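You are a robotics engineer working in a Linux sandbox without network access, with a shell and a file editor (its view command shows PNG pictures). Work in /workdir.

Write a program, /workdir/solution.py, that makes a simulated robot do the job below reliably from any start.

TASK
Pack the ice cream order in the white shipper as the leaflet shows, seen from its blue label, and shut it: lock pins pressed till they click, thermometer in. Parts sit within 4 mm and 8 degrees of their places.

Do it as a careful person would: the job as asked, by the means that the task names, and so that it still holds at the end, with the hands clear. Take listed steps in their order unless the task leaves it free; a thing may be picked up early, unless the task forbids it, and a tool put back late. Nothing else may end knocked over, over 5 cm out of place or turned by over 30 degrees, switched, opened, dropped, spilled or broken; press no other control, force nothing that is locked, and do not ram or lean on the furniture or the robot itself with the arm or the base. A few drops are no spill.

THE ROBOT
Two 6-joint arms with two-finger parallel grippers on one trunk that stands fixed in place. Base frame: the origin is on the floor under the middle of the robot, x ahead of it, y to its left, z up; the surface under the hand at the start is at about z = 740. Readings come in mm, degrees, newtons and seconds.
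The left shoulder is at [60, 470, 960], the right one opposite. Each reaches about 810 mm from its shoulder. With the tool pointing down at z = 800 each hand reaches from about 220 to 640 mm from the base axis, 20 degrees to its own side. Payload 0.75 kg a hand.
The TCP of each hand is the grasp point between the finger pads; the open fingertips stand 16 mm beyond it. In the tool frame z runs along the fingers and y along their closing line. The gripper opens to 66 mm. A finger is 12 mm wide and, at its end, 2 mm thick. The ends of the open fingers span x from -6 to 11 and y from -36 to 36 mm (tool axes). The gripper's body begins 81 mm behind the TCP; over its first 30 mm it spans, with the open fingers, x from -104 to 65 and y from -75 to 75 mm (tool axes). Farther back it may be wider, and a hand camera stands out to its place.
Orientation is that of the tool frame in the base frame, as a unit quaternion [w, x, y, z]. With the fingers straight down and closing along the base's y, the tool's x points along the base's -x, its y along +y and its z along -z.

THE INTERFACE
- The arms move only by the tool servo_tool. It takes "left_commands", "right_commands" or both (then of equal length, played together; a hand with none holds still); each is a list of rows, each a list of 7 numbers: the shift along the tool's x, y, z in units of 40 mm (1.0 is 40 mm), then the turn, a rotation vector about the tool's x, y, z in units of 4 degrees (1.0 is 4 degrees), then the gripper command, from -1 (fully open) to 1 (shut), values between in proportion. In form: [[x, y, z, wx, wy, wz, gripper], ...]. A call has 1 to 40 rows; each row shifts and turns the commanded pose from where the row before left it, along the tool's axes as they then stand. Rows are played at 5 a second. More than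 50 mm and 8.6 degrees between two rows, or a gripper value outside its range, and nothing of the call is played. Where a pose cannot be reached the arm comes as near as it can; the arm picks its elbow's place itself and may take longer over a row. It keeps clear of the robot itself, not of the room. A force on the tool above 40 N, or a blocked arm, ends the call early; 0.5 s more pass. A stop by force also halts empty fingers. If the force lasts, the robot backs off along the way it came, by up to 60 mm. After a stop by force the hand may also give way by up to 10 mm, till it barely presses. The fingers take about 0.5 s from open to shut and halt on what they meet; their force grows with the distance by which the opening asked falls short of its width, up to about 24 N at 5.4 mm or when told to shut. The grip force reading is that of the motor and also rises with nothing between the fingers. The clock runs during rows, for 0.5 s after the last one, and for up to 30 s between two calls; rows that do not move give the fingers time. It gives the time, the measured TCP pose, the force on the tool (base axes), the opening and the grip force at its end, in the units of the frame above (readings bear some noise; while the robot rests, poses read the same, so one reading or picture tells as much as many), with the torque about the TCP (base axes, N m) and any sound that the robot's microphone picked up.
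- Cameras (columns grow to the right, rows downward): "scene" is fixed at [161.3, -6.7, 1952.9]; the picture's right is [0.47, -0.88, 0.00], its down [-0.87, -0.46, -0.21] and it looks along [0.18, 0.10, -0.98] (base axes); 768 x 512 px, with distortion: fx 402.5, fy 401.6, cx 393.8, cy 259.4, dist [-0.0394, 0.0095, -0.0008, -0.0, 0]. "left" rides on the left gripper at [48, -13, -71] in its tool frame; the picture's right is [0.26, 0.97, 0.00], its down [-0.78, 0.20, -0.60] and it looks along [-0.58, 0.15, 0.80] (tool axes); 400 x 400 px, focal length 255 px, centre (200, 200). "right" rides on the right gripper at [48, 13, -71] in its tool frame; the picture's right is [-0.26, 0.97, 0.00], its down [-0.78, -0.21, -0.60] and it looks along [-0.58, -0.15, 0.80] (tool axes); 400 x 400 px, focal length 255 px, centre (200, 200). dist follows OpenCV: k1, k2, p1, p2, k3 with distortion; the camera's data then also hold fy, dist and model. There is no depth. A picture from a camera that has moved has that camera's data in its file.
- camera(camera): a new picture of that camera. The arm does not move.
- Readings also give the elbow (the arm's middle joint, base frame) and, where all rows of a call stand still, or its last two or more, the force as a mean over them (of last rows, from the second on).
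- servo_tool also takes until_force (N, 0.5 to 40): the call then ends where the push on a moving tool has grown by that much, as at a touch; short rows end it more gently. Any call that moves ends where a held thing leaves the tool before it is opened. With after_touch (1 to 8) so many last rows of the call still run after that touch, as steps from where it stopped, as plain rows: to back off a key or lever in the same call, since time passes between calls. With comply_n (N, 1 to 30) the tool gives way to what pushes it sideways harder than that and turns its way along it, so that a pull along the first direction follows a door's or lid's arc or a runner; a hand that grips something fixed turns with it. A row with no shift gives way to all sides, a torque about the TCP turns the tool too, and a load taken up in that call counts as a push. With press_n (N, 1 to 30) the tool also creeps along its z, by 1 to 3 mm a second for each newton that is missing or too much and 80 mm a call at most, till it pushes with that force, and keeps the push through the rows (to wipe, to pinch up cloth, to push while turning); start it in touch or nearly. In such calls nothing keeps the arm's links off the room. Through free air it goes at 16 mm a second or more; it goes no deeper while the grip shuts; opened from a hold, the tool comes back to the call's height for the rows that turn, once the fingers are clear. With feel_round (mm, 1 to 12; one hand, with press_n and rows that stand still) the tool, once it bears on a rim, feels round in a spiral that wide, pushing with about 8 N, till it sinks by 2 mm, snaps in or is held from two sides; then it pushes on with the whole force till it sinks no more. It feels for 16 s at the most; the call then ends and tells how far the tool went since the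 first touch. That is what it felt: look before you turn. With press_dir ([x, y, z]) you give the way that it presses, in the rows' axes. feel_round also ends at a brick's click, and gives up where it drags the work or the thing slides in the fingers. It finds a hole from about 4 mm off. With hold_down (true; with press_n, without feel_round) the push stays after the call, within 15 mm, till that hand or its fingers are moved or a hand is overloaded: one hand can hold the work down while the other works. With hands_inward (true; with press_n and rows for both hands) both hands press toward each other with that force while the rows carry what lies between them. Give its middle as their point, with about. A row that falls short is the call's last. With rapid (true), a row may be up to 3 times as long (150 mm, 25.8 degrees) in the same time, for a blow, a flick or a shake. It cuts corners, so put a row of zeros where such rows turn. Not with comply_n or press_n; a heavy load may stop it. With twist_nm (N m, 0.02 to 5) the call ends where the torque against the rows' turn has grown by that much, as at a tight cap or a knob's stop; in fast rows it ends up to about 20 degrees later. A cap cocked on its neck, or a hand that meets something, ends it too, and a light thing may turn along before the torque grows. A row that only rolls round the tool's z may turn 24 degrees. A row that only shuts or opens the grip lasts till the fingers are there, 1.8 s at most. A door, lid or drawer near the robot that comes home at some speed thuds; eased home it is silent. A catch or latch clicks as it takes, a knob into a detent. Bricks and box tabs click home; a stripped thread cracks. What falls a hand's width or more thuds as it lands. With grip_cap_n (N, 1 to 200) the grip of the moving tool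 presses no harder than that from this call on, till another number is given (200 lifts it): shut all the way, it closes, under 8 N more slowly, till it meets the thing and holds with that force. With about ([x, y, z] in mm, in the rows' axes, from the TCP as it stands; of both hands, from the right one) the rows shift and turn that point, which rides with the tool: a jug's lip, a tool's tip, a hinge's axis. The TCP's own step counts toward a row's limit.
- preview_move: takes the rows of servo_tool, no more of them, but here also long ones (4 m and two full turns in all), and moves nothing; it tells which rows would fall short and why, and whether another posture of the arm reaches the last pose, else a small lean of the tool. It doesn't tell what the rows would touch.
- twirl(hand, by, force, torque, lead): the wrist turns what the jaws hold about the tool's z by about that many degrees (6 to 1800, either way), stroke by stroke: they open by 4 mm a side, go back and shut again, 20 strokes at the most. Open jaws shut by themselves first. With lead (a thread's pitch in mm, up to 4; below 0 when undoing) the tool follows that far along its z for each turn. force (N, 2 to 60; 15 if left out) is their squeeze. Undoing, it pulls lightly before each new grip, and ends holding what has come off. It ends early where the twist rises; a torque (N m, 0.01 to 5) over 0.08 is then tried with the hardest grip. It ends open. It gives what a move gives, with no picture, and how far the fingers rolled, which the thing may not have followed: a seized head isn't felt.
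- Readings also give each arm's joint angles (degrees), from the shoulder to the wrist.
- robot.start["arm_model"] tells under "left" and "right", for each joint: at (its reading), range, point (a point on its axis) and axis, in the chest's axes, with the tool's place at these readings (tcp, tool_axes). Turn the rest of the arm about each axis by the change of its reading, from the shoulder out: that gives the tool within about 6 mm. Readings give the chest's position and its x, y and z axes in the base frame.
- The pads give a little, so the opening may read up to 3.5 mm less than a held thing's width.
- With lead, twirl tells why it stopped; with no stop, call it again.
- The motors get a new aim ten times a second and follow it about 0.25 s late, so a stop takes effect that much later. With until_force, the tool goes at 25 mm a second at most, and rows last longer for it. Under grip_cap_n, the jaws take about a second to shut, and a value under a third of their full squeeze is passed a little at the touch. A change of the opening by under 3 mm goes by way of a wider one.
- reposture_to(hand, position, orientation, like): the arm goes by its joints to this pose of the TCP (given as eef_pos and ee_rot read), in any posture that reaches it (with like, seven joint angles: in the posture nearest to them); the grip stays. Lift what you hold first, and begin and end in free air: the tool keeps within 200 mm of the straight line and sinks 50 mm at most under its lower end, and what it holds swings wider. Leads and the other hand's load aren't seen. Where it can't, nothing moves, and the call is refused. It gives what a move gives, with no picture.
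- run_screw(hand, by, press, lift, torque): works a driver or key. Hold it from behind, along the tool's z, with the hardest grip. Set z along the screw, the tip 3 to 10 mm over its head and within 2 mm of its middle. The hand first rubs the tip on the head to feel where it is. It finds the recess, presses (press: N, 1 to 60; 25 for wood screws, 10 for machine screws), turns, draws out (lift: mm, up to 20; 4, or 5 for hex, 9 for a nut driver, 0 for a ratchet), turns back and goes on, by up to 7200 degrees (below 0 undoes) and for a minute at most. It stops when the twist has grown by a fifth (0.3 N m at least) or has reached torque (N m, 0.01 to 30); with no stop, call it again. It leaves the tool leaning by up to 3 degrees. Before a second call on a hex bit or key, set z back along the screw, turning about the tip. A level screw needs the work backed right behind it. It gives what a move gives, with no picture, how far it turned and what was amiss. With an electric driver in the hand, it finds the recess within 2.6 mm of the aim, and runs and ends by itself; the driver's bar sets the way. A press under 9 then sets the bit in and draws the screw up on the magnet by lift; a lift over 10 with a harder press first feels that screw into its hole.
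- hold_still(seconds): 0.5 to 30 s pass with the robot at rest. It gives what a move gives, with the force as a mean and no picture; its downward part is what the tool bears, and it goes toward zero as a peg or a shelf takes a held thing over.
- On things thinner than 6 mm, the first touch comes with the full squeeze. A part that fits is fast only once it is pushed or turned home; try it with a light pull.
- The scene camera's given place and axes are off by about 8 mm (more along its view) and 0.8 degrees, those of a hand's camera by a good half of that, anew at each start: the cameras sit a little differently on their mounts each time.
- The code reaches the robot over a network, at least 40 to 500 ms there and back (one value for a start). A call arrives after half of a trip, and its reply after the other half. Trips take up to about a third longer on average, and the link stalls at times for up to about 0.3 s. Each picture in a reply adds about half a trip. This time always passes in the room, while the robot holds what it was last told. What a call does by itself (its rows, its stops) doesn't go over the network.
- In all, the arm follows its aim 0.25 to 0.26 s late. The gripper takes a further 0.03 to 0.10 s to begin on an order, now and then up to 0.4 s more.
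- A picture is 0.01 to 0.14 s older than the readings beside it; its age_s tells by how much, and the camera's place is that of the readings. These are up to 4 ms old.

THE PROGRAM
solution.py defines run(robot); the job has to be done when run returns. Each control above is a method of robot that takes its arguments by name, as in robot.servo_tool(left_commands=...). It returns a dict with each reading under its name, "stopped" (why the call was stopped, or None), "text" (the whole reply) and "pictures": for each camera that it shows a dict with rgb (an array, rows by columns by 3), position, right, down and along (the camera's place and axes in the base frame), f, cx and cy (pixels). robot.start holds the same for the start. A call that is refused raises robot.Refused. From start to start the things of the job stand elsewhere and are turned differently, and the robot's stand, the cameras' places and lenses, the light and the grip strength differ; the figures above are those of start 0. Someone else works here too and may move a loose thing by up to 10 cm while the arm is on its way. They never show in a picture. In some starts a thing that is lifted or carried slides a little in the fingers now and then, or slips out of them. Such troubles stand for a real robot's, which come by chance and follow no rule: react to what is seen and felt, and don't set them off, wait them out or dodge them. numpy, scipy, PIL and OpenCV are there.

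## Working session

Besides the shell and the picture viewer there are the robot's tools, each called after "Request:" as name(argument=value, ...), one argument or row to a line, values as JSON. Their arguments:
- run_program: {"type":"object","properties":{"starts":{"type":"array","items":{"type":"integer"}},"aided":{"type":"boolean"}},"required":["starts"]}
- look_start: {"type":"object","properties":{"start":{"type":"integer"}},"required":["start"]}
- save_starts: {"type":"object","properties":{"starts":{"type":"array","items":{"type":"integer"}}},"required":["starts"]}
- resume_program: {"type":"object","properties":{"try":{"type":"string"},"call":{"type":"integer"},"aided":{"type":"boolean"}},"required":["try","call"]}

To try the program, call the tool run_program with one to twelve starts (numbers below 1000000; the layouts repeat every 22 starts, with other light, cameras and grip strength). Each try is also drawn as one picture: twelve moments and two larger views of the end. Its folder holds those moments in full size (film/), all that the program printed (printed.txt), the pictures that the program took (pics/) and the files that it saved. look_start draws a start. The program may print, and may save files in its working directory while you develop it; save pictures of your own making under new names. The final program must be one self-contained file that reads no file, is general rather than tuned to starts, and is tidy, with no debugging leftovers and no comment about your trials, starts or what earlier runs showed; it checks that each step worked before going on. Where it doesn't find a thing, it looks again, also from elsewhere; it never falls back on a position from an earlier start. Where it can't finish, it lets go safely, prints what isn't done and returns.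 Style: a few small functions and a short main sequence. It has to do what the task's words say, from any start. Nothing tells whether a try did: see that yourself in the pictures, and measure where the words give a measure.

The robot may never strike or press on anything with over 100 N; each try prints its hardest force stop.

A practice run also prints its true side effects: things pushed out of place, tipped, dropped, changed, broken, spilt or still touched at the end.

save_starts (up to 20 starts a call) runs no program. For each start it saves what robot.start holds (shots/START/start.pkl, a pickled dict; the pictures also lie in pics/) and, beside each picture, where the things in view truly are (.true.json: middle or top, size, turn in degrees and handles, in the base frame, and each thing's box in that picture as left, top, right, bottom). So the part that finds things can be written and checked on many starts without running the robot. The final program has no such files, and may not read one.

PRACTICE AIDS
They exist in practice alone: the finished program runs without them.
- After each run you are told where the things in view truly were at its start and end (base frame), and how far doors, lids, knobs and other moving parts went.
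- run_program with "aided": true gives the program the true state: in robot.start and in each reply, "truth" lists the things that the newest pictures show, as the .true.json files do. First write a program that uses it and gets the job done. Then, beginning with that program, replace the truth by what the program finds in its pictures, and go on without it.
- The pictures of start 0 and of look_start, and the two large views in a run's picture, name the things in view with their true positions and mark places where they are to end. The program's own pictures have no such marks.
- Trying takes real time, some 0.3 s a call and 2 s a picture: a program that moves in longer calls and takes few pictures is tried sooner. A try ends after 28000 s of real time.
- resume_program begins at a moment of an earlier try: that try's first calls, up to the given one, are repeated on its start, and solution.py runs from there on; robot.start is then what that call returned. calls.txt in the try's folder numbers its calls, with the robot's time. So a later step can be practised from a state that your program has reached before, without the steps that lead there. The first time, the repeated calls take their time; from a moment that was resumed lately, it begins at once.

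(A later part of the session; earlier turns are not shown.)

View /workdir/tmp/a.png

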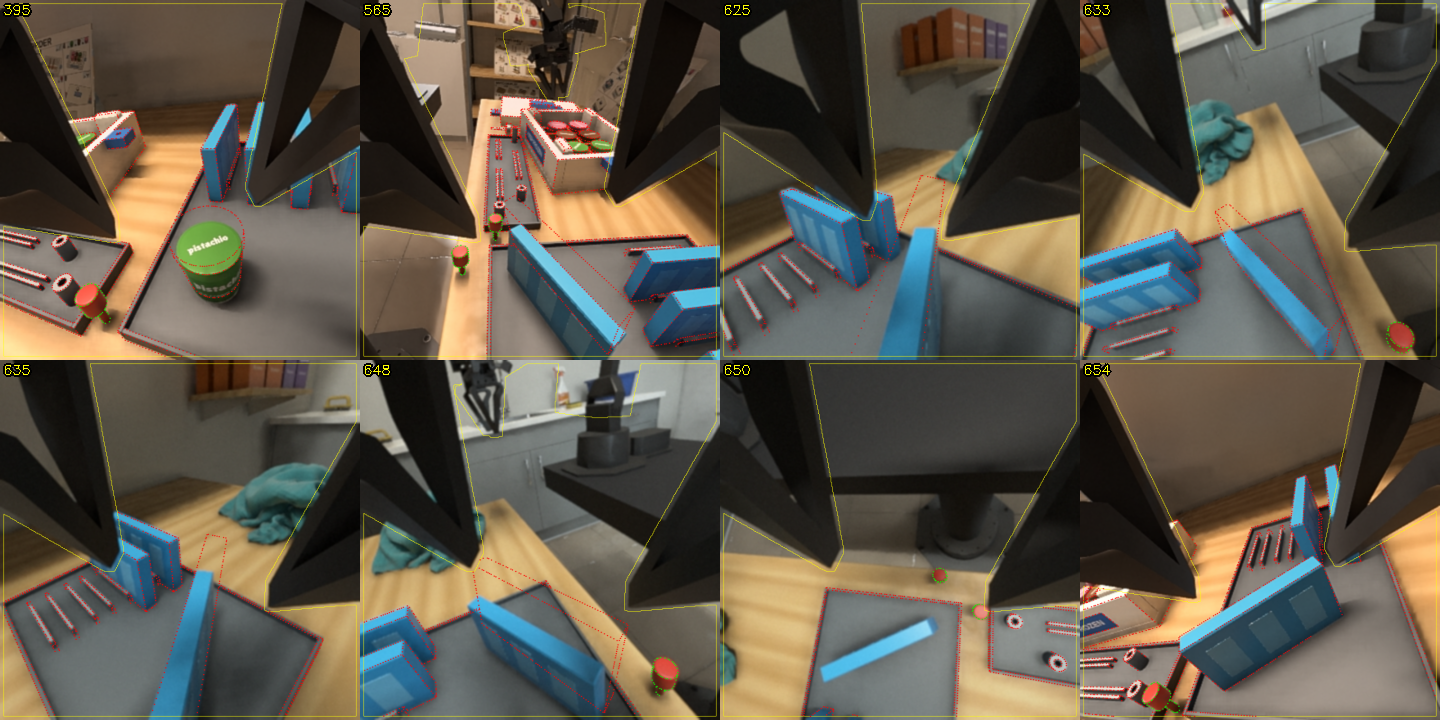

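```bash
cd /workdir && ls && wc -l src/* && cat build.sh
```

```text
build.sh
dev
mont.py
old
pics
runs
shots
solution.py
src
start0
tmp
  126 src/a_geometry.py
  216 src/b_shapes.py
   79 src/c_kinds.py
   84 src/d_belief.py
  267 src/e_vision.py
  160 src/f_arm.py
  137 src/g_world.py
  144 src/h_moves.py
  207 src/i_find.py
  112 src/j_plan.py
  253 src/k_skills.py
  119 src/l_drag.py
   96 src/z_main.py
 2000 total
#!/bin/bash
# ./build.sh        -> solution.py with development hooks (notes.txt, d/ snapshots)
# ./build.sh final  -> clean solution.py (lines ending in #D dropped)
cd /workdir
if [ "$1" = final ]; then cat src/*.py | grep -v '#D$' > solution.py; else cat src/*.py dev/hooks.py > solution.py; echo "RESUME = '$1'" >> solution.py; fi
python -c "import ast;ast.parse(open('solution.py').read())" && wc -l solution.py
```

```bash
cd /workdir && cat src/a_geometry.py src/b_shapes.py src/c_kinds.py | head -600
```

```text
"""Packs the ice cream order into the shipper and shuts it.

One Kalman filter holds the errors of both arms and all cameras and the pose of every thing.
It is fed by fitting the things' known edges to the pictures. Each part is fetched, measured
in the hand, set into its seat and checked there. Lengths are in mm and angles in degrees.
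"""
import collections
import contextlib
import functools
import itertools
from dataclasses import dataclass, field

import cv2
import numpy as np
from numpy.linalg import inv, norm
from scipy.spatial import cKDTree
from scipy.spatial.transform import Rotation

# ---------------------------------------------------------------- geometry

X, Y, Z = range(3)
BOTH = (1, -1)
TABLE = 740.0
BACK = 740.0  # the table beyond this x is left to the leaflet
RANDOM = np.random.default_rng(0)


class Trouble(Exception):
    """A step did not work out."""


class Unreachable(Trouble):
    """No arm can move a thing as things stand."""


def at(x=0.0, y=0.0, z=0.0):
    """The pose, or poses, of a shift."""
    shift = np.stack(np.broadcast_arrays(x, y, z), -1)
    pose = np.zeros(shift.shape[:-1] + (4, 4)) + np.eye(4)
    pose[..., :3, 3] = shift
    return pose


def about(axis, angle):
    """The pose, or poses, of a turn about a coordinate axis."""
    angle, i, j = np.radians(angle), (axis + 1) % 3, (axis + 2) % 3
    pose = np.zeros(np.shape(angle) + (4, 4)) + np.eye(4)
    pose[..., i, i] = pose[..., j, j] = np.cos(angle)
    pose[..., j, i], pose[..., i, j] = np.sin(angle), -np.sin(angle)
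    return pose


def to_pose(step):
    """The pose of a shift and a rotation vector."""
    pose = at(*step[:3])
    pose[:3, :3] = cv2.Rodrigues(np.radians(step[3:]))[0]
    return pose


def to_step(pose):
    turn = Rotation.from_matrix(pose[..., :3, :3]).as_rotvec(degrees=True)
    return np.concatenate([pose[..., :3, 3], turn], -1)


def carry(pose, points):
    """Points given in a frame, or in each of many frames, as seen from outside it."""
    moved = np.asarray(points, float) @ np.swapaxes(pose[..., :3, :3], -1, -2)
    return moved + (pose[..., None, :3, 3] if np.ndim(points) > 1 else pose[..., :3, 3])


def unit(vectors):
    return vectors / np.maximum(norm(vectors, axis=-1, keepdims=True), 1e-9)


def between(start, end, stride, swing=4.0):
    """Poses along the straight way after start, up to and with end."""
    step = to_step(inv(start) @ end)
    count = int(max(norm(step[:3]) / stride, norm(step[3:]) / swing)) + 1
    return np.array([start @ to_pose(step * (k + 1) / count) for k in range(count)])


def grid(*axes):
    """All combinations of the values, one in each row."""
    return np.stack(np.meshgrid(*axes, indexing="ij"), -1).reshape(-1, len(axes)).astype(float)


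# ---------------------------------------------------------------- the arms' kinematics

SHOULDER = np.array([60.0, 470.0, 960.0])
ELBOW, FOREARM, HAND = np.array([59.55, 0.0, 300.0]), 300.0, 199.7
JOINT_AXES = (Z, Y, Y, Z, Y, Z)
JOINT_LOW = np.array([-170, -90, 25, -150, 10, -172])
JOINT_HIGH = np.array([170, 68, 148, 150, 123, 172])


def link_frames(side, joints):
    """The frame after each joint; the last is the tool's. side is 1 on the left, else -1."""
    q = np.moveaxis(np.asarray(joints, float), -1, 0)
    steps = (at(*SHOULDER * [1, side, 1]) @ about(Z, -side * q[0]), about(Y, q[1]),
             at(*ELBOW) @ about(Y, q[2]), about(Z, -side * q[3]),
             at(z=FOREARM) @ about(Y, q[4]), about(Z, -side * q[5]) @ at(z=HAND))
    return list(itertools.accumulate(steps, np.matmul))


def tool_pose(side, joints):
    return link_frames(side, joints)[-1]


def solve_joints(side, poses):
    """Joint angles for tool poses, elbow up; NaN where a pose is too far."""
    wrist = carry(poses, [0, 0, -HAND]) - SHOULDER * [1, side, 1]
    x, y, z = np.moveaxis(wrist, -1, 0)
    span, upper = norm(wrist, axis=-1), norm(ELBOW)
    with np.errstate(invalid="ignore"):
        rise = np.arccos((upper ** 2 + span ** 2 - FOREARM ** 2) / (2 * upper * span))
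        bend = np.arccos((span ** 2 - upper ** 2 - FOREARM ** 2) / (2 * upper * FOREARM))
    crank = np.arctan2(ELBOW[X], ELBOW[Z])
    waist, shoulder, elbow = np.degrees(
        [np.arctan2(y, x), np.arctan2(np.hypot(x, y), z) - rise - crank, bend + crank])
    rest = about(Y, -shoulder - elbow) @ about(Z, -waist) @ poses
    roll, pitch, spin = np.degrees([np.arctan2(rest[..., Y, Z], rest[..., X, Z]),
                                    np.arccos(np.clip(rest[..., Z, Z], -1, 1)),
                                    np.arctan2(rest[..., Z, Y], -rest[..., Z, X])])
    return np.stack([-side * waist, shoulder, elbow, -side * roll, pitch, -side * spin], -1)


# ---------------------------------------------------------------- shapes

class Solid:
    """A convex body between two rings of corners, the lower one first."""

    def __init__(self, low, high, colour=None):
        low, high = np.array(low, float), np.array(high, float)
        self.corners, self.colour = np.vstack([low, high]), colour
        ring = range(len(low))
        self.faces = [np.array([low[i - 1], low[i], high[i], high[i - 1]]) for i in ring]
        self.faces += [low, high]
        anchors = np.array([face[0] for face in self.faces])
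        normals = unit(np.array([np.cross(f[1] - f[0], f[2] - f[1]) for f in self.faces]))
        normals *= np.sign(((anchors - self.corners.mean(0)) * normals).sum(1))[:, None]
        self.planes = np.c_[normals, -(normals * anchors).sum(1)]
        self.edges = [(low[i - 1], low[i], normals[i], normals[-2]) for i in ring]
        self.edges += [(high[i - 1], high[i], normals[i], normals[-1]) for i in ring]
        self.edges += [(low[i], high[i], normals[i], normals[(i + 1) % len(low)]) for i in ring]

    def skin(self, count):
        """Random points of the surface with their normals, and the area each stands for."""
        parts = np.array([(face[0], a - face[0], b - face[0], plane[:3])
                          for face, plane in zip(self.faces, self.planes)
                          for a, b in zip(face[1:], face[2:])])
        areas = norm(np.cross(parts[:, 1], parts[:, 2]), axis=1) / 2
        parts = parts[RANDOM.choice(len(parts), count, p=areas / areas.sum())]
        a, b = np.sort(RANDOM.random((2, count, 1)), 0)
        return parts[:, 0] + a * parts[:, 1] + (b - a) * parts[:, 2], parts[:, 3], areas.sum() / count


def block(x0, x1, y0, y1, z0, z1, colour=None, bevel=0.0):
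    (x0, x1), (y0, y1) = sorted((x0, x1)), sorted((y0, y1))
    return Solid(*([(x0 + b, y0 + b, z), (x1 - b, y0 + b, z), (x1 - b, y1 - b, z), (x0 + b, y1 - b, z)]
                   for z, b in ((z0, 0), (z1, bevel))), colour)


def circle(x, y, z, radius, count=24):
    return carry(at(x, y, z) @ about(Z, np.arange(count) * 360 / count), [radius * 1.005, 0, 0])


def drum(z0, z1, r0, r1, colour=None, x=0, y=0):
    return Solid(circle(x, y, z0, r0), circle(x, y, z1, r1), colour)


def lines(*points, facing=(0, 0, 1)):
    """Edges drawn on a surface."""
    return [(a, b, facing, facing) for a, b in zip(points, points[1:])]


def hole(x, y, z, radius):
    ring = circle(x, y, z, radius)
    return lines(*ring, ring[0])


class Shape:
    """Convex solids and drawn edges, with points spread along the edges and over the skin."""

    def __init__(self, solids, marks=(), outlined=True, rounding=0.0):
        self.solids, self.rounding = solids, rounding
        self.planes = np.vstack([solid.planes for solid in solids]).astype(np.float32)
        self.firsts = np.cumsum([0] + [len(solid.planes) for solid in solids[:-1]])
        self.corners = np.vstack([solid.corners for solid in solids])
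        self.low, self.high = self.corners.min(0), self.corners.max(0)
        self.middle = (self.low + self.high) / 2
        self.bulk = max((solid.corners for solid in solids), key=lambda corners: np.ptp(corners, 0).prod()).mean(0)
        self.radius = norm(self.corners - self.middle, axis=1).max()
        self._spread_edges([edge for solid in solids for edge in solid.edges if outlined], list(marks))
        self.points -= rounding * self.sharp[:, None] * self.sides.sum(1) * (1 - self.sides.prod(1).sum(1))[:, None]
        self._spread_skin()

    def _spread_edges(self, edges, marks):
        drawn = np.arange(len(edges) + len(marks)) >= len(edges)
        edges = np.array(edges + marks, float)
        lengths = norm(edges[:, 1] - edges[:, 0], axis=1)
        counts = np.ceil(lengths / np.clip(self.radius / 40, 1.5, 3)).astype(int)
        along = np.concatenate([(np.arange(n) + 0.5) / n for n in counts])[:, None]
        start, end, one, other = np.moveaxis(np.repeat(edges, counts, 0), 1, 0)
        points, drawn = start + (end - start) * along, np.repeat(drawn, counts)
        left, right, ahead = (self.distance(points + 0.05 * way) < 0
                              for way in (one - other, other - one, one + other))
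        sharp = drawn | ((one * other).sum(1) < 0.8)
        real = drawn | ~ahead & ((left == right) | ~sharp)
        self.points, self.tangents = points[real], unit(end - start)[real]
        self.sides, self.sharp = np.stack([one, other], 1)[real], sharp[real]
        self.lengths = np.repeat(lengths / counts, counts)[real]
        self.ranks = np.arange(real.sum()) * 0.618034 % 1

    def _spread_skin(self):
        parts = [(point, normal, solid.colour or "", area) for solid in self.solids
                 for points, normals, area in [solid.skin(400)]
                 for point, normal, free in zip(points, normals, self.distance(points + normals / 10))
                 if free > 0]
        points, normals, colours, areas = map(np.array, zip(*parts))
        order = np.argsort(RANDOM.exponential(size=len(areas)) / areas)
        chosen = np.concatenate([order[colours[order] == colour][:160] for colour in np.unique(colours)])
        self.skin, self.skin_normals, self.skin_colours = points[chosen], normals[chosen], colours[chosen]

    def distance(self, points):
        """How far points lie outside, at the least; below zero inside."""
        beyond = points @ self.planes[:, :3].T + self.planes[:, 3]
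        return np.maximum.reduceat(beyond, self.firsts, -1).min(-1)

    def hides(self, eye, points, margin):
        """Which points the shape, grown by the margin, hides from the eye."""
        hidden = np.zeros(len(points), bool)
        rays, centre = points - eye, self.middle - eye
        near = centre @ centre - (unit(rays) @ centre) ** 2 < (self.radius + 3) ** 2
        if near.any():
            slope = rays[near].astype(np.float32) @ self.planes[:, :3].T + np.float32(1e-6)
            cut = (margin - self.planes @ np.r_[eye, 1]).astype(np.float32) / slope
            enter = np.maximum.reduceat(np.where(slope < 0, cut, 0), self.firsts, 1)
            leave = np.minimum.reduceat(np.where(slope > 0, cut, 1), self.firsts, 1)
            hidden[near] = (enter < leave).any(1)
        return hidden


def shipper_shape():
    solids = [block(-150, 150, -117, 117, 0, 18, "white"), block(-80, 80, -117.1, -117, 28, 68)]
    marks = []
    for s in BOTH:
        solids += [block(132 * s, 150 * s, -117, 117, 18, 85, "white"),
                   block(-132, 132, 99 * s, 117 * s, 18, 85, "white"),
                   block(99 * s, 111 * s, -78, 78, 18, 46, "white"),
                   block(-99, 99, 66 * s, 78 * s, 18, 46, "white"),
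                   block(150 * s, 188 * s, -20, 20, 68, 85, "blue")]
        marks += hole(169 * s, 0, 85, 4.25)
        for t in BOTH:
            solids += [block(77 * s, 132 * s, 78 * t, 99 * t, 18, 92, "white"),
                       block(77 * s, 132 * s, 78 * t, 99 * t, 92, 97, "white", bevel=3.3)]
            marks += lines((99 * s, 2.6 * t, 20), (99 * s, 2.6 * t, 43), facing=(-s, 0, 0))
            for x in (30.4 * t, 35.6 * t):
                marks += lines((x, 66 * s, 20), (x, 66 * s, 43), facing=(0, -s, 0))
    return Shape(solids, marks)


LABEL = Shape([block(-80, 80, -118.5, -118, 28, 68, "blue")])


def lid_shape():
    solids = [block(-150, 150, -117, 117, 0, 36, "white"), block(-45, 45, -22, 22, 36, 56, "blue")]
    solids += [block(150 * s, 188 * s, -20, 20, 0, 12, "blue") for s in BOTH]
    return Shape(solids, hole(0, 0, 56, 3.5) + hole(169, 0, 12, 5.6) + hole(-169, 0, 12, 5.6))


def tray_solids(x0, x1, y0, y1, wall=3.5):
    return [block(x0, x1, y0, y1, 0, 8, "dark"),
            block(x0, x0 + wall, y0, y1, 8, 16), block(x1 - wall, x1, y0, y1, 8, 16),
            block(x0 + wall, x1 - wall, y0, y0 + wall, 8, 16),
            block(x0 + wall, x1 - wall, y1 - wall, y1, 8, 16)]


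RACK_SLOTS = [at(-20, 22, 8), at(-98, -20, 8), at(58, -20, 8)]
PIN_SOCKETS = [(105.2, 20.1, 36), (152.3, -21.9, 36)]
DIAL_SOCKET = (-151.8, 25.2, 54)
TRAY_SLOTS = [at(85, y, 8) for y in (75, 25, -25, -75)]


def rack_shape():
    solids, marks = tray_solids(-180, 180, -47.5, 47.5), []
    for slot, half in zip(RACK_SLOTS, (60, 50, 50)):
        x, y = slot[:2, 3]
        solids += [block(x - half, x + half, y + 2.8 * s, y + 6.5 * s, 8, 17.4) for s in BOTH]
    for (x, y, top), radius, bore in zip(PIN_SOCKETS + [DIAL_SOCKET], (9, 9, 8.1), (4.25, 4.25, 3.3)):
        solids.append(drum(8, top, radius, radius, x=x, y=y))
        marks += hole(x, y, top, bore)
    return Shape(solids, marks)


def tray_shape():
    return Shape(tray_solids(-170, 170, -115, 115) + [
        block(37, 134, slot[Y, 3] + 9.6 * s, slot[Y, 3] + 13.5 * s, 8, 21) for slot in TRAY_SLOTS for s in BOTH])


def divider_shape(half, slots, slotted):
    """A card with slots that run through the given range of heights."""
    cuts = [-half] + [x + 2.6 * s for x in slots for s in (-1, 1)] + [half]
    whole = (20, 40) if slotted[0] == 0 else (0, 20)
    return Shape([block(-half, half, -2, 2, *whole, "card")]
                 + [block(a, b, -2, 2, *slotted, "card") for a, b in zip(cuts[::2], cuts[1::2])])


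FINGERTIP = np.array([3.65, 0.0, 15.9])
PADS = at(*FINGERTIP) @ at(z=-4)


def finger_ring(s, back, width):
    """A finger's cross-section, so far back from its tip, in the tool's frame."""
    far, near = -1.31 - 0.359 * back, 8.62 + 0.204 * back
    inner, outer = s * (width / 2 - 0.05 + 0.1 * back), s * (width / 2 + 1.53 + 0.435 * back)
    return [(x, y, FINGERTIP[Z] - back) for x, y in ((far, inner), (near, inner), (near, outer), (far, outer))]


def fingers_shape(width):
    """Both fingers with the edges that their own camera sees."""
    solids, marks = [], []
    for s in BOTH:
        tip = finger_ring(s, 0, width)
        solids.append(Solid(finger_ring(s, 55, width), tip, "dark"))
        marks += lines(finger_ring(s, 55, width)[0], tip[0], tip[1], facing=(1, 0, 0))
        marks += lines(tip[2], finger_ring(s, 40, width)[2], facing=(1, 0, 0))
    return Shape(solids, marks, outlined=False)


@functools.cache
def finger_points(width):
    rings = np.array([finger_ring(s, back, width) for s in BOTH for back in (0, 3, 7, 12, 18, 26, 36, 48, 64, 85)])
    return np.vstack([*rings, rings[:, :2].mean(1), rings[:, 2:].mean(1)])


FINGERS = {s: Shape([Solid(finger_ring(s, 80, 0), finger_ring(s, 0, 0))]) for s in BOTH}
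PALM = Shape([block(-104, 65, -75, 75, -135, -81)])
PALM_POINTS = np.vstack([grid(np.linspace(-104, 65, 8), np.linspace(-75, 75, 7), [-81]), grid([52], [-15, 15], [-69])])
LINKS = {1: Shape([block(-35, 85, -50, 50, 0, 335)]), 2: Shape([block(-35, 35, -45, 45, -30, 330)]),
         4: Shape([block(-35, 35, -40, 40, -30, 70)])}


# ---------------------------------------------------------------- kinds of things

@dataclass
class Grasp:
    """The tool's pose in a thing's frame, the width held, and a cost."""
    pose: np.ndarray
    width: float
    cost: float = 0.0


def grasps(spot, beyond, width, leans, yaws=(0,), cost=lambda lean: 0.0):
    """Grasps from above whose fingertips reach a little beyond a spot, at several leans."""
    return [Grasp(at(*spot) @ about(Z, yaw) @ about(Y, 180 - lean) @ at(*[0, 0, beyond] - FINGERTIP), width, cost(lean))
            for lean in leans for yaw in yaws]


@dataclass(eq=False)
class Kind:
    """A kind of thing.

    spins are the turns that leave it the same, stances the ways it may be found on a surface, rests the ways
    it may be left there, and sockets its places in the rack. trust tells how exact its edges are, and tips
    by how much it may stand askew.
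    """
    shape: Shape
    spins: tuple = (0,)
    grasps: list = field(default_factory=list)
    stances: tuple = (np.eye(4),)
    rests: tuple = (np.eye(4),)
    sockets: tuple = ()
    weight: float = 0.0
    trust: float = 0.7
    tips: float = 3.0


OPEN = 66.0
SLACK = 15.0  # how much wider than a thing the fingers are as they near it
ROUND = tuple(range(0, 360, 15))
LEANS = (-50, -40, -30, -20, -10, 0, 10, 20, 30, 40, 45, 50)


def cup_kind(colour):
    return Kind(Shape([drum(0, 42, 22.1, 26.1, colour), drum(42, 52.1, 27.1, 27.1, colour)], rounding=0.15), ROUND,
                grasps((0, 0, 46), 7, 54, LEANS), (np.eye(4), at(-26, 0, 22) @ about(Y, 83.3)), weight=0.7)


def divider_kind(shape, hold, sockets):
    return Kind(shape, (0, 180), grasps((hold, 0, 30), 8, 4, LEANS[3:10]), rests=(), sockets=sockets)


def peg_kind(solids, sockets, standing):
    """A stem under a head. It is best held so aslant that the hand's camera sees the stem."""
    (radius, _, neck), top = solids[-1].corners[0], solids[-1].corners[-1, Z]
    rests = at(-(neck + top) / 2, 0, radius) @ about(Y, 90), at(z=top) @ about(Y, 180)
    choices = grasps((0, 0, (neck + top) / 2), 5, 2 * radius, (-140, -135, -130, -90, -45, *LEANS, 90, 130, 135, 140, 180),
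                     cost=lambda lean: np.clip((radius + 8 - lean) / 10, 0, 3) * (lean > -90))
    choices += grasps((0, 0, 12), 6, np.ptp(solids[0].corners[:, X]), (-160, 160, 180), cost=lambda _: 3)
    return Kind(Shape(solids, rounding=0.18), ROUND, choices, (np.eye(4),) * standing + rests, rests,
                tuple(at(*socket) @ at(z=-neck) for socket in sockets))


SHIPPER = Kind(shipper_shape(), tips=0, grasps=[
    grasp for s in BOTH for grasp in grasps((0, 108 * s, 72), 10, 18, LEANS[4:9], yaws=(0, 180))
    + grasps((141 * s, 48, 72), 10, 18, LEANS[4:9], yaws=(90, 270))
    + grasps((141 * s, -48, 72), 10, 18, LEANS[4:9], yaws=(90, 270))])
LID = Kind(lid_shape(), (0, 180), grasps((0, 0, 47), 6, 44, LEANS[3:9]), weight=1.2)
RACK = Kind(rack_shape(), trust=0.25, tips=0)
TRAY = Kind(tray_shape(), trust=0.12, tips=0)
LONG = divider_kind(divider_shape(104, (-33, 33), (20, 40)), 0, RACK_SLOTS[:1])
SHORT = divider_kind(divider_shape(71, (0,), (0, 20)), -26, RACK_SLOTS[1:])
CUPS = {"strawberry": cup_kind("pink"), "chocolate": cup_kind("brown"), "pistachio": cup_kind("green")}
BRICK = Kind(Shape([block(-74.6, 74.6, -8.6, 8.6, 0.4, 81.6, "ice")]), (0, 180),
             [grasp for x in (0, -15, -30, -45) for grasp in grasps((x, 0, 74), 6, 18, LEANS[3:], cost=lambda _: x * x / 250)],
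             weight=2.1)
PIN = peg_kind([drum(0, 4, 2.2, 3.67), drum(4, 27, 3.67, 3.67, "red"), drum(27, 47, 9.88, 9.88, "red")], PIN_SOCKETS, True)
THERMOMETER = peg_kind([drum(0, 44.5, 2.5, 2.5), drum(44.5, 58.3, 18.92, 18.92)], [DIAL_SOCKET], False)
PRESSES = grasps((4, 0, 48.5), 0, 0, (10, 20, 30))
```

```bash
cd /workdir && cat src/d_belief.py src/e_vision.py
```

```text
# ---------------------------------------------------------------- what is believed

class Belief:
    """The mean and covariance of everything uncertain."""

    def __init__(self):
        self.mean, self.cov = np.zeros(0), np.zeros((0, 0))

    def add(self, sigmas):
        slot = slice(len(self.mean), len(self.mean) + len(sigmas))
        self.mean, self.cov = np.pad(self.mean, (0, len(sigmas))), np.pad(self.cov, (0, len(sigmas)))
        self.reset(slot, sigmas)
        return slot

    def reset(self, slot, sigmas):
        self.mean[slot] = self.cov[slot] = self.cov[:, slot] = 0
        self.widen(slot, sigmas)

    def widen(self, slot, sigmas, axes=np.eye(6)):
        self.cov[slot, slot] += axes @ np.diag(np.square(sigmas) + 1e-6) @ axes.T

    def root(self, used):
        """A matrix that turns unit noise into likely changes, as far as they touch the used entries."""
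        return np.linalg.solve(np.linalg.cholesky(self.cov[np.ix_(used, used)]), self.cov[used]).T


def turning(pose, axis):
    """The twist, about the base's origin, of a degree's turn about an axis of the pose."""
    (x, y, z), (a, b, c) = pose[:3, 3], np.radians(pose[:3, axis])
    return np.array([y * c - z * b, z * a - x * c, x * b - y * a, a, b, c])


class Body:
    """A frame with an uncertain pose that rides on its parent, if it has one."""

    def __init__(self, belief, parent=None, local=np.eye(4), sigmas=(0,) * 6):
        self.belief, self.parent, self.base = belief, parent, local
        self.slot = belief.add(sigmas)

    @property
    def local(self):
        return self.base @ to_pose(self.belief.mean[self.slot])

    @property
    def pose(self):
        return self.parent.pose @ self.local if self.parent else self.local

    def twists(self):
        """How each entry of the belief moves this body."""
        twists = self.parent.twists() if self.parent else np.zeros((6, len(self.belief.mean)))
        pose, own = self.pose, twists[:, self.slot]
        own[:3, :3], own[:, 3:] = pose[:3, :3], np.transpose([turning(pose, axis) for axis in (X, Y, Z)])
        return twists

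    def put(self, pose, parent=None):
        """Forgets what was known and believes this pose in the base frame."""
        self.parent, self.base = parent, inv(parent.pose) @ pose if parent else pose
        self.belief.reset(self.slot, np.zeros(6))

    def doubt(self, sigmas, frame):
        """Grows less sure of the pose, along and about the axes of the frame."""
        frame, axes = inv(self.pose) @ frame, np.zeros((6, 6))
        axes[:3, :3] = axes[3:, 3:] = frame[:3, :3]
        axes[:3, 3:] = np.transpose([turning(frame, axis)[:3] for axis in (X, Y, Z)])
        self.belief.widen(self.slot, sigmas, axes)


class Thing(Body):
    """A body that can be seen."""

    def __init__(self, belief, name, kind):
        super().__init__(belief)
        self.name, self.kind, self.shape = name, kind, kind.shape
        self.found, self.misses, self.clicked, self.home = False, 0, False, None

    @property
    def middle(self):
        return carry(self.pose, self.shape.middle)

    def loosen(self, shift, turn, tip=0.0):
        """Allows that the thing has slid and turned on its support, and has tipped."""
        self.doubt([shift, shift, tip / 2, tip, tip, turn], at(*self.middle))


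# ---------------------------------------------------------------- seeing

COLOURS = {  # hue, leeway of hue, least and most saturation, least and most brightness
    "white": (0, 999, -1, 0.28, 0.42, 2), "dark": (0, 999, -1, 0.3, -1, 0.55),
    "blue": (218, 14, 0.35, 2, 0.1, 2), "ice": (200, 12, 0.3, 2, 0.2, 2),
    "card": (30, 9, 0.45, 2, 0.1, 2), "pink": (340, 17, 0.18, 0.68, 0.25, 2),
    "brown": (16, 9, 0.35, 2, 0.08, 0.75), "green": (100, 30, 0.25, 2, 0.1, 2),
    "red": (0, 9, 0.55, 2, 0.2, 2)}
WAYS = 8  # directions of edges that are told apart
MATCH = 0.55  # the share of its edges that shows a thing to be there
MISS = 0.35  # a share below this shows it to be gone
FEW = 8  # fewer points than this tell nothing


def within(values, low, high, soft):
    return np.clip(np.minimum(values - low, high - values) / soft + 0.5, 0, 1)


class View:
    """A picture freed of distortion, with maps of its edges and colours and of what the arms cover."""

    def __init__(self, picture, camera, screens):
        f = picture["f"]
        self.lens = np.array([[f, 0, picture["cx"] - 0.5], [0, picture.get("fy", f), picture["cy"] - 0.5], [0, 0, 1]])
        rgb = np.ascontiguousarray(picture["rgb"], np.float32)
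        if "dist" in picture:
            rgb = cv2.undistort(rgb, self.lens, np.array(picture["dist"], float))
        self.image, self.size = cv2.GaussianBlur(rgb, (0, 0), 0.6), np.array(rgb.shape[1::-1])
        self.camera, self.pose, self.shares, self._cues = camera, camera.pose, {}, {}
        covered = np.pad(np.zeros(self.size[::-1] - 2, np.uint8), 1, constant_values=1)
        for shape, pose in screens:
            self.paint(covered, shape, pose)
        self.clear = cv2.dilate(covered, np.ones((7, 7), np.uint8)) == 0

    def shows(self, thing, least=MATCH):
        """Whether the thing was found where it was believed to be, or None if it is not in view."""
        share = self.shares.get(thing)
        return None if share is None else bool(share >= least)

    def project(self, points):
        seen = carry(inv(self.pose), points) @ self.lens.T
        return seen[..., :2] / np.maximum(seen[..., 2:], 1e-3)

    def paint(self, canvas, shape, pose):
        """Fills the shape's silhouette."""
        for solid in shape.solids:
            corners = carry(inv(self.pose) @ pose, solid.corners)
            front, back = corners[corners[:, Z] >= 3], corners[corners[:, Z] < 3]
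            cuts = [a + (b - a) * (a[Z] - 3) / (a[Z] - b[Z]) for a in front for b in back]
            if len(front):
                spots = self.project(carry(self.pose, np.vstack([front, *cuts])))
                cv2.fillConvexPoly(canvas, cv2.convexHull(spots.round().astype(np.int32)), 1)

    def pixels(self, spots):
        u, v = np.moveaxis(np.clip(spots + 0.5, 0, self.size - 1).astype(np.int32), -1, 0)
        return v, u

    def cues(self, reach):
        """Maps that tell, in per cent, whether an edge of each direction, or each colour, is within reach."""
        if reach not in self._cues:
            if reach < 0:
                cues = np.array([(100 * layer).astype(np.uint8) for layer in (*self._edge_maps(), *self._colour_maps())])
            else:
                disc = cv2.getStructuringElement(cv2.MORPH_ELLIPSE, (2 * reach + 1,) * 2)
                cues = np.array([cv2.GaussianBlur(cv2.dilate(layer, disc), (0, 0), reach / 2 + 0.6)
                                 for layer in self.cues(-1)], np.int8)
                cues[:WAYS] -= (cues[:WAYS].mean(0) * 0.4 + 0.5).astype(np.int8)
            self._cues[reach] = cues * self.clear
        return self._cues[reach]

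    def discount(self, parts):
        """Takes out of the cues what the known shapes explain."""
        self._cues = {}
        cues, explained = self.cues(-1), np.zeros((WAYS, *self.clear.shape), np.uint8)
        for shape, pose in parts:
            marks, inside = Marks(self, shape, pose, [], 3000), np.zeros_like(explained[0])
            spots = self.pixels(self.project(carry(pose, marks.points[:marks.count])))
            for turn in (-1, 0, 1):
                explained[((marks.layers[:marks.count] + turn) % WAYS, *spots)] = 1
            self.paint(inside, shape, pose)
            inside = self.clear & (inside > 0)
            if inside.any():
                tints = cues[WAYS:, inside]
                cues[WAYS:, inside] = tints * (1 - np.median(tints, 1, keepdims=True) / 100)
        for layer, edges in zip(cues, explained):
            layer[cv2.dilate(edges, np.ones((5, 5), np.uint8)) > 0] //= 3

    def _edge_maps(self):
        gx, gy = (cv2.Sobel(self.image, -1, *way) / 8 for way in ((1, 0), (0, 1)))
        xx, xy, yy = (np.einsum("ijk,ijk->ij", a, b) for a, b in ((gx, gx), (gx, gy), (gy, gy)))
        for angle in np.arange(WAYS) * np.pi / WAYS:
            c, s = float(np.cos(angle)), float(np.sin(angle))
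            share = (c * c * xx + 2 * c * s * xy + s * s * yy) / (xx + yy + 12)
            yield share * share * share

    def _colour_maps(self):
        hue, saturation, value = cv2.split(cv2.cvtColor(self.image / 255, cv2.COLOR_RGB2HSV))
        for middle, leeway, s0, s1, v0, v1 in COLOURS.values():
            off = abs(hue - middle)
            yield (within(np.minimum(off, 360 - off), -99, leeway, 5)
                   * within(saturation, s0, s1, 0.1) * within(value, v0, v1, 0.1))

    def rate(self, spots, marks, reach):
        """How well the marks would suit the picture at these spots, or at each set of spots."""
        return self.cues(reach)[(marks.layers, *self.pixels(spots))] @ marks.weights / 100

    def nearest_edges(self, spots, normals, reach):
        """The way along each normal to the likeliest edge, and how distinct that is."""
        steps = np.arange(-reach - 1.5, reach + 1.6, 0.5)
        probes = spots[:, None] + normals[:, None] * steps[:, None]
        aside = normals[:, None, ::-1] * [1.5, -1.5]
        profile = sum(cv2.remap(self.image, (probes + k * aside).astype(np.float32), None, cv2.INTER_LINEAR,
                                borderMode=cv2.BORDER_REPLICATE) for k in (-1, 0, 1)) / 3
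        rise = norm(profile[:, 2:] - profile[:, :-2], axis=2)
        before, here, after, steps = rise[:, :-2], rise[:, 1:-1], rise[:, 2:], steps[2:-2]
        merit = ((here > before) & (here >= after) & (here > 3.5)) * np.sqrt(np.minimum(here, 40))
        best = np.arange(len(spots)), (merit * np.exp(-np.square(steps / reach))).argmax(1)
        before, here, after = before[best], here[best], after[best]
        fine = np.clip(0.25 * (before - after) / np.minimum(before - 2 * here + after, -1e-6), -0.5, 0.5)
        return steps[best[1]] + fine, (merit[best] > 0) * np.minimum(here / 20, 1)


class Marks:
    """Points of a shape that a view should show: first points on edges, then coloured ones."""

    def __init__(self, view, shape, pose, screens=None, most=400):
        eye = carry(inv(pose), view.pose[:3, 3])
        facing = ((eye - shape.points)[:, None] * shape.sides).sum(2) > 0
        edge = np.flatnonzero(np.where(shape.sharp, facing.any(1), facing[:, 0] != facing[:, 1]))
        points = carry(pose, shape.points[edge])
        along = view.project(points + shape.tangents[edge] @ pose[:3, :3].T) - view.project(points)
        need = shape.ranks[edge] / np.minimum(norm(along, axis=1) * shape.lengths[edge] / 3 + 1e-9, 1)
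        keep = np.argsort(need)[:(need < 1).sum()]
        keep = keep[self._shown(view, shape, pose, shape.points[edge[keep]], screens)]
        spots, normals, keep = view.project(points[keep]), unit(along[keep])[:, ::-1] * [1, -1], keep[:most]
        self.count, self.normals = len(keep), normals[:most]
        one, other = cKDTree(spots).query_pairs(4.5, output_type="ndarray").T
        rivals = ((abs((normals[one] * normals[other]).sum(1)) > 0.9)
                  & (abs((normals[one] * (spots[one] - spots[other])).sum(1)) > 1))
        self.crowded = np.isin(np.arange(self.count), np.r_[one[rivals], other[rivals]])
        skin = np.flatnonzero(((unit(eye - shape.skin) * shape.skin_normals).sum(1) > 0.3) & (shape.skin_colours != ""))
        skin = skin[self._shown(view, shape, pose, shape.skin[skin], screens)]
        patches = [skin[shape.skin_colours[skin] == colour][:20] for colour in COLOURS]
        sizes = np.array([len(patch) for patch in patches])
        ways = np.round(np.arctan2(*self.normals.T[::-1]) / np.pi * WAYS).astype(int) % WAYS
        self.points = np.vstack([shape.points[edge[keep]], shape.skin[np.concatenate(patches)]])
        self.layers = np.r_[ways, np.repeat(WAYS + np.arange(len(COLOURS)), sizes)]
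        rarity = np.bincount(ways, minlength=WAYS)[ways] ** -0.5
        self.weights = np.r_[rarity / rarity.sum(), 1 / (np.repeat(sizes, sizes) * (sizes > 0).sum())]

    def tint(self, view, pose, undecided):
        """The share of the coloured points that show their colour, unless they are few; white and dark always pass."""
        layers, points = self.layers[self.count:], carry(pose, self.points[self.count:])
        shares = np.where(layers < WAYS + 2, 1, view.cues(-1)[(layers, *view.pixels(view.project(points)))] / 100)
        return shares.mean() if len(shares) >= FEW else undecided

    @staticmethod
    def _shown(view, shape, pose, points, screens):
        shown = np.ones(len(points), bool)
        if screens is not None:
            shown = view.clear[view.pixels(view.project(carry(pose, points)))]
        for screen, place, margin in [(shape, pose, -0.15 - shape.rounding)] + [(*other, 0.4) for other in screens or ()]:
            if shown.any():
                back = inv(place)
                shown[shown] = ~screen.hides(carry(back, view.pose[:3, 3]), carry(back @ pose, points[shown]), margin)
        return shown


def pixel_slopes(view, points):
    """How the points' pixels move with each entry of a twist."""
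    seen = carry(inv(view.pose), points)
    slopes = (np.eye(2, 3) - (seen[:, :2] / seen[:, 2:])[..., None] * [0, 0, 1]) @ view.pose[:3, :3].T
    slopes *= view.lens[0, 0] / seen[:, Z, None, None]
    return np.concatenate([slopes, np.cross(points[:, None], slopes)], 2)


def likeliest_change(view, marks, spots, slopes):
    """Searches, from coarse to fine, the change (in sigmas) that lays the marks on the picture."""
    _, sizes, ways = np.linalg.svd(slopes.reshape(2 * len(spots), -1), full_matrices=False)
    sizes /= np.sqrt(len(spots))
    if sizes[0] < 0.6:
        return np.zeros(slopes.shape[-1])
    ways, sizes = ways[sizes > 0.2], sizes[sizes > 0.2]
    moves = (slopes @ ways.T).reshape(-1, len(sizes)).T
    reaches = [reach for reach in (5, 2) if sizes[0] > reach] + [0, 0]
    count = int(np.clip(4 * np.prod(np.maximum(1, 5 * sizes / (reaches[0] + 2))), 300, 20000))
    tries = RANDOM.normal(0, 1.3, (count, len(sizes)))
    for reach in reaches:
        scores = view.rate(spots + (tries @ moves).reshape(len(tries), -1, 2), marks, reach)
        best = tries[np.argsort(0.004 * np.square(tries).sum(1) - scores)[:30]]
        jitter = RANDOM.normal(0, np.minimum(0.7, (reach + 1) / 2 / sizes), (20 + 10 * reach, *best.shape))
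        tries = np.vstack([best, *(best + jitter)])
    return best[0] @ ways


def fit(view, thing, screens, least):
    """Lays the thing's edges on the picture and, if they and its colour match well enough, learns from that.

    Gives the share of the edges that match, or None if too little of the thing is in view to tell.
    """
    belief, prior = thing.belief, thing.belief.mean

    def assume(mean):
        belief.mean = mean
        view.pose = view.camera.pose
        return thing.pose

    marks = Marks(view, thing.shape, assume(prior), screens, 120)
    if marks.count < FEW:
        return None
    twists = thing.twists() - view.camera.twists()
    root = belief.root(np.flatnonzero(abs(twists).sum(0) > 1e-6))
    twists = twists @ root
    points = carry(thing.pose, marks.points)
    change = likeliest_change(view, marks, view.project(points), pixel_slopes(view, points) @ twists)
    marks = Marks(view, thing.shape, assume(prior + root @ change), screens)
    share = 0.0
    for reach in (3, 2, 1.5, 1.5) * (marks.count >= FEW):
        points = carry(assume(prior + root @ change), marks.points[:marks.count])
        leeway = 0.7 + 0.3 * view.lens[0, 0] / np.median(norm(points - view.pose[:3, 3], axis=1))
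        offsets, distinct = view.nearest_edges(view.project(points), marks.normals, reach * leeway)
        slopes = np.einsum("ij,ijk->ik", marks.normals, pixel_slopes(view, points)) @ twists
        wanted, trust = offsets + slopes @ change, thing.kind.trust * np.where(marks.crowded, 0.15, 1) / leeway ** 2
        for _ in range(4):
            weights = trust * distinct / (1 + np.square((wanted - slopes @ change) * 3 / reach / leeway))
            sureness = np.eye(len(change)) + slopes.T * weights @ slopes
            change = np.linalg.solve(sureness, slopes.T @ (weights * wanted))
        share = np.mean((abs(wanted - slopes @ change) < leeway) & (distinct > 0)) / (1 - 0.35 * np.mean(distinct == 0))
    share *= min(marks.tint(view, thing.pose, 1) / 0.25, 1)
    if share >= least:
        belief.cov += root @ (inv(sureness) - np.eye(len(change))) @ root.T
        prior = prior + root @ change
    assume(prior)
    return share if share >= least or marks.count >= 2 * FEW else None


def rate_poses(views, shape, poses, reach):
    """How well a shape suits the pictures at each of many similar poses."""
    total, seen = np.zeros(len(poses)), np.zeros(len(poses))
    typical = poses[len(poses) // 2]
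    for view in views:
        if view.clear[view.pixels(view.project(carry(poses, shape.middle)))].any():
            marks = Marks(view, shape, typical, most=50 if reach else 120)
            spots = view.project(carry(poses, marks.points))
            total += view.rate(spots, marks, reach) / marks.weights.sum()
            seen += view.clear[view.pixels(spots[:, ::4])].mean(1)
    return total / (seen + 0.5)


def hunt(views, shape, groups):
    """The best few poses, best first, as (rating, pose), refined from groups of similar poses."""
    def best_of(poses, reach):
        ratings = rate_poses(views, shape, poses, reach)
        return ratings.max(), poses[ratings.argmax()]

    def nearby(pose, stride):
        x, y, yaw = RANDOM.normal(0, stride, (3, 300))
        middle = at(*carry(pose, shape.middle))
        return at(x, y) @ middle @ about(Z, yaw * 50 / shape.radius) @ inv(middle) @ pose

    finds = [best_of(poses, 5) for poses in groups if len(poses)]
    for reach, stride, count in ((2, 3 + shape.radius / 25, 40), (0, 3, 12), (0, 1, 6)):
        finds.sort(key=lambda find: -find[0])
        finds = [best_of(nearby(pose, stride), reach) for _, pose in finds[:count]]
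    return sorted(finds, key=lambda find: -find[0])
```

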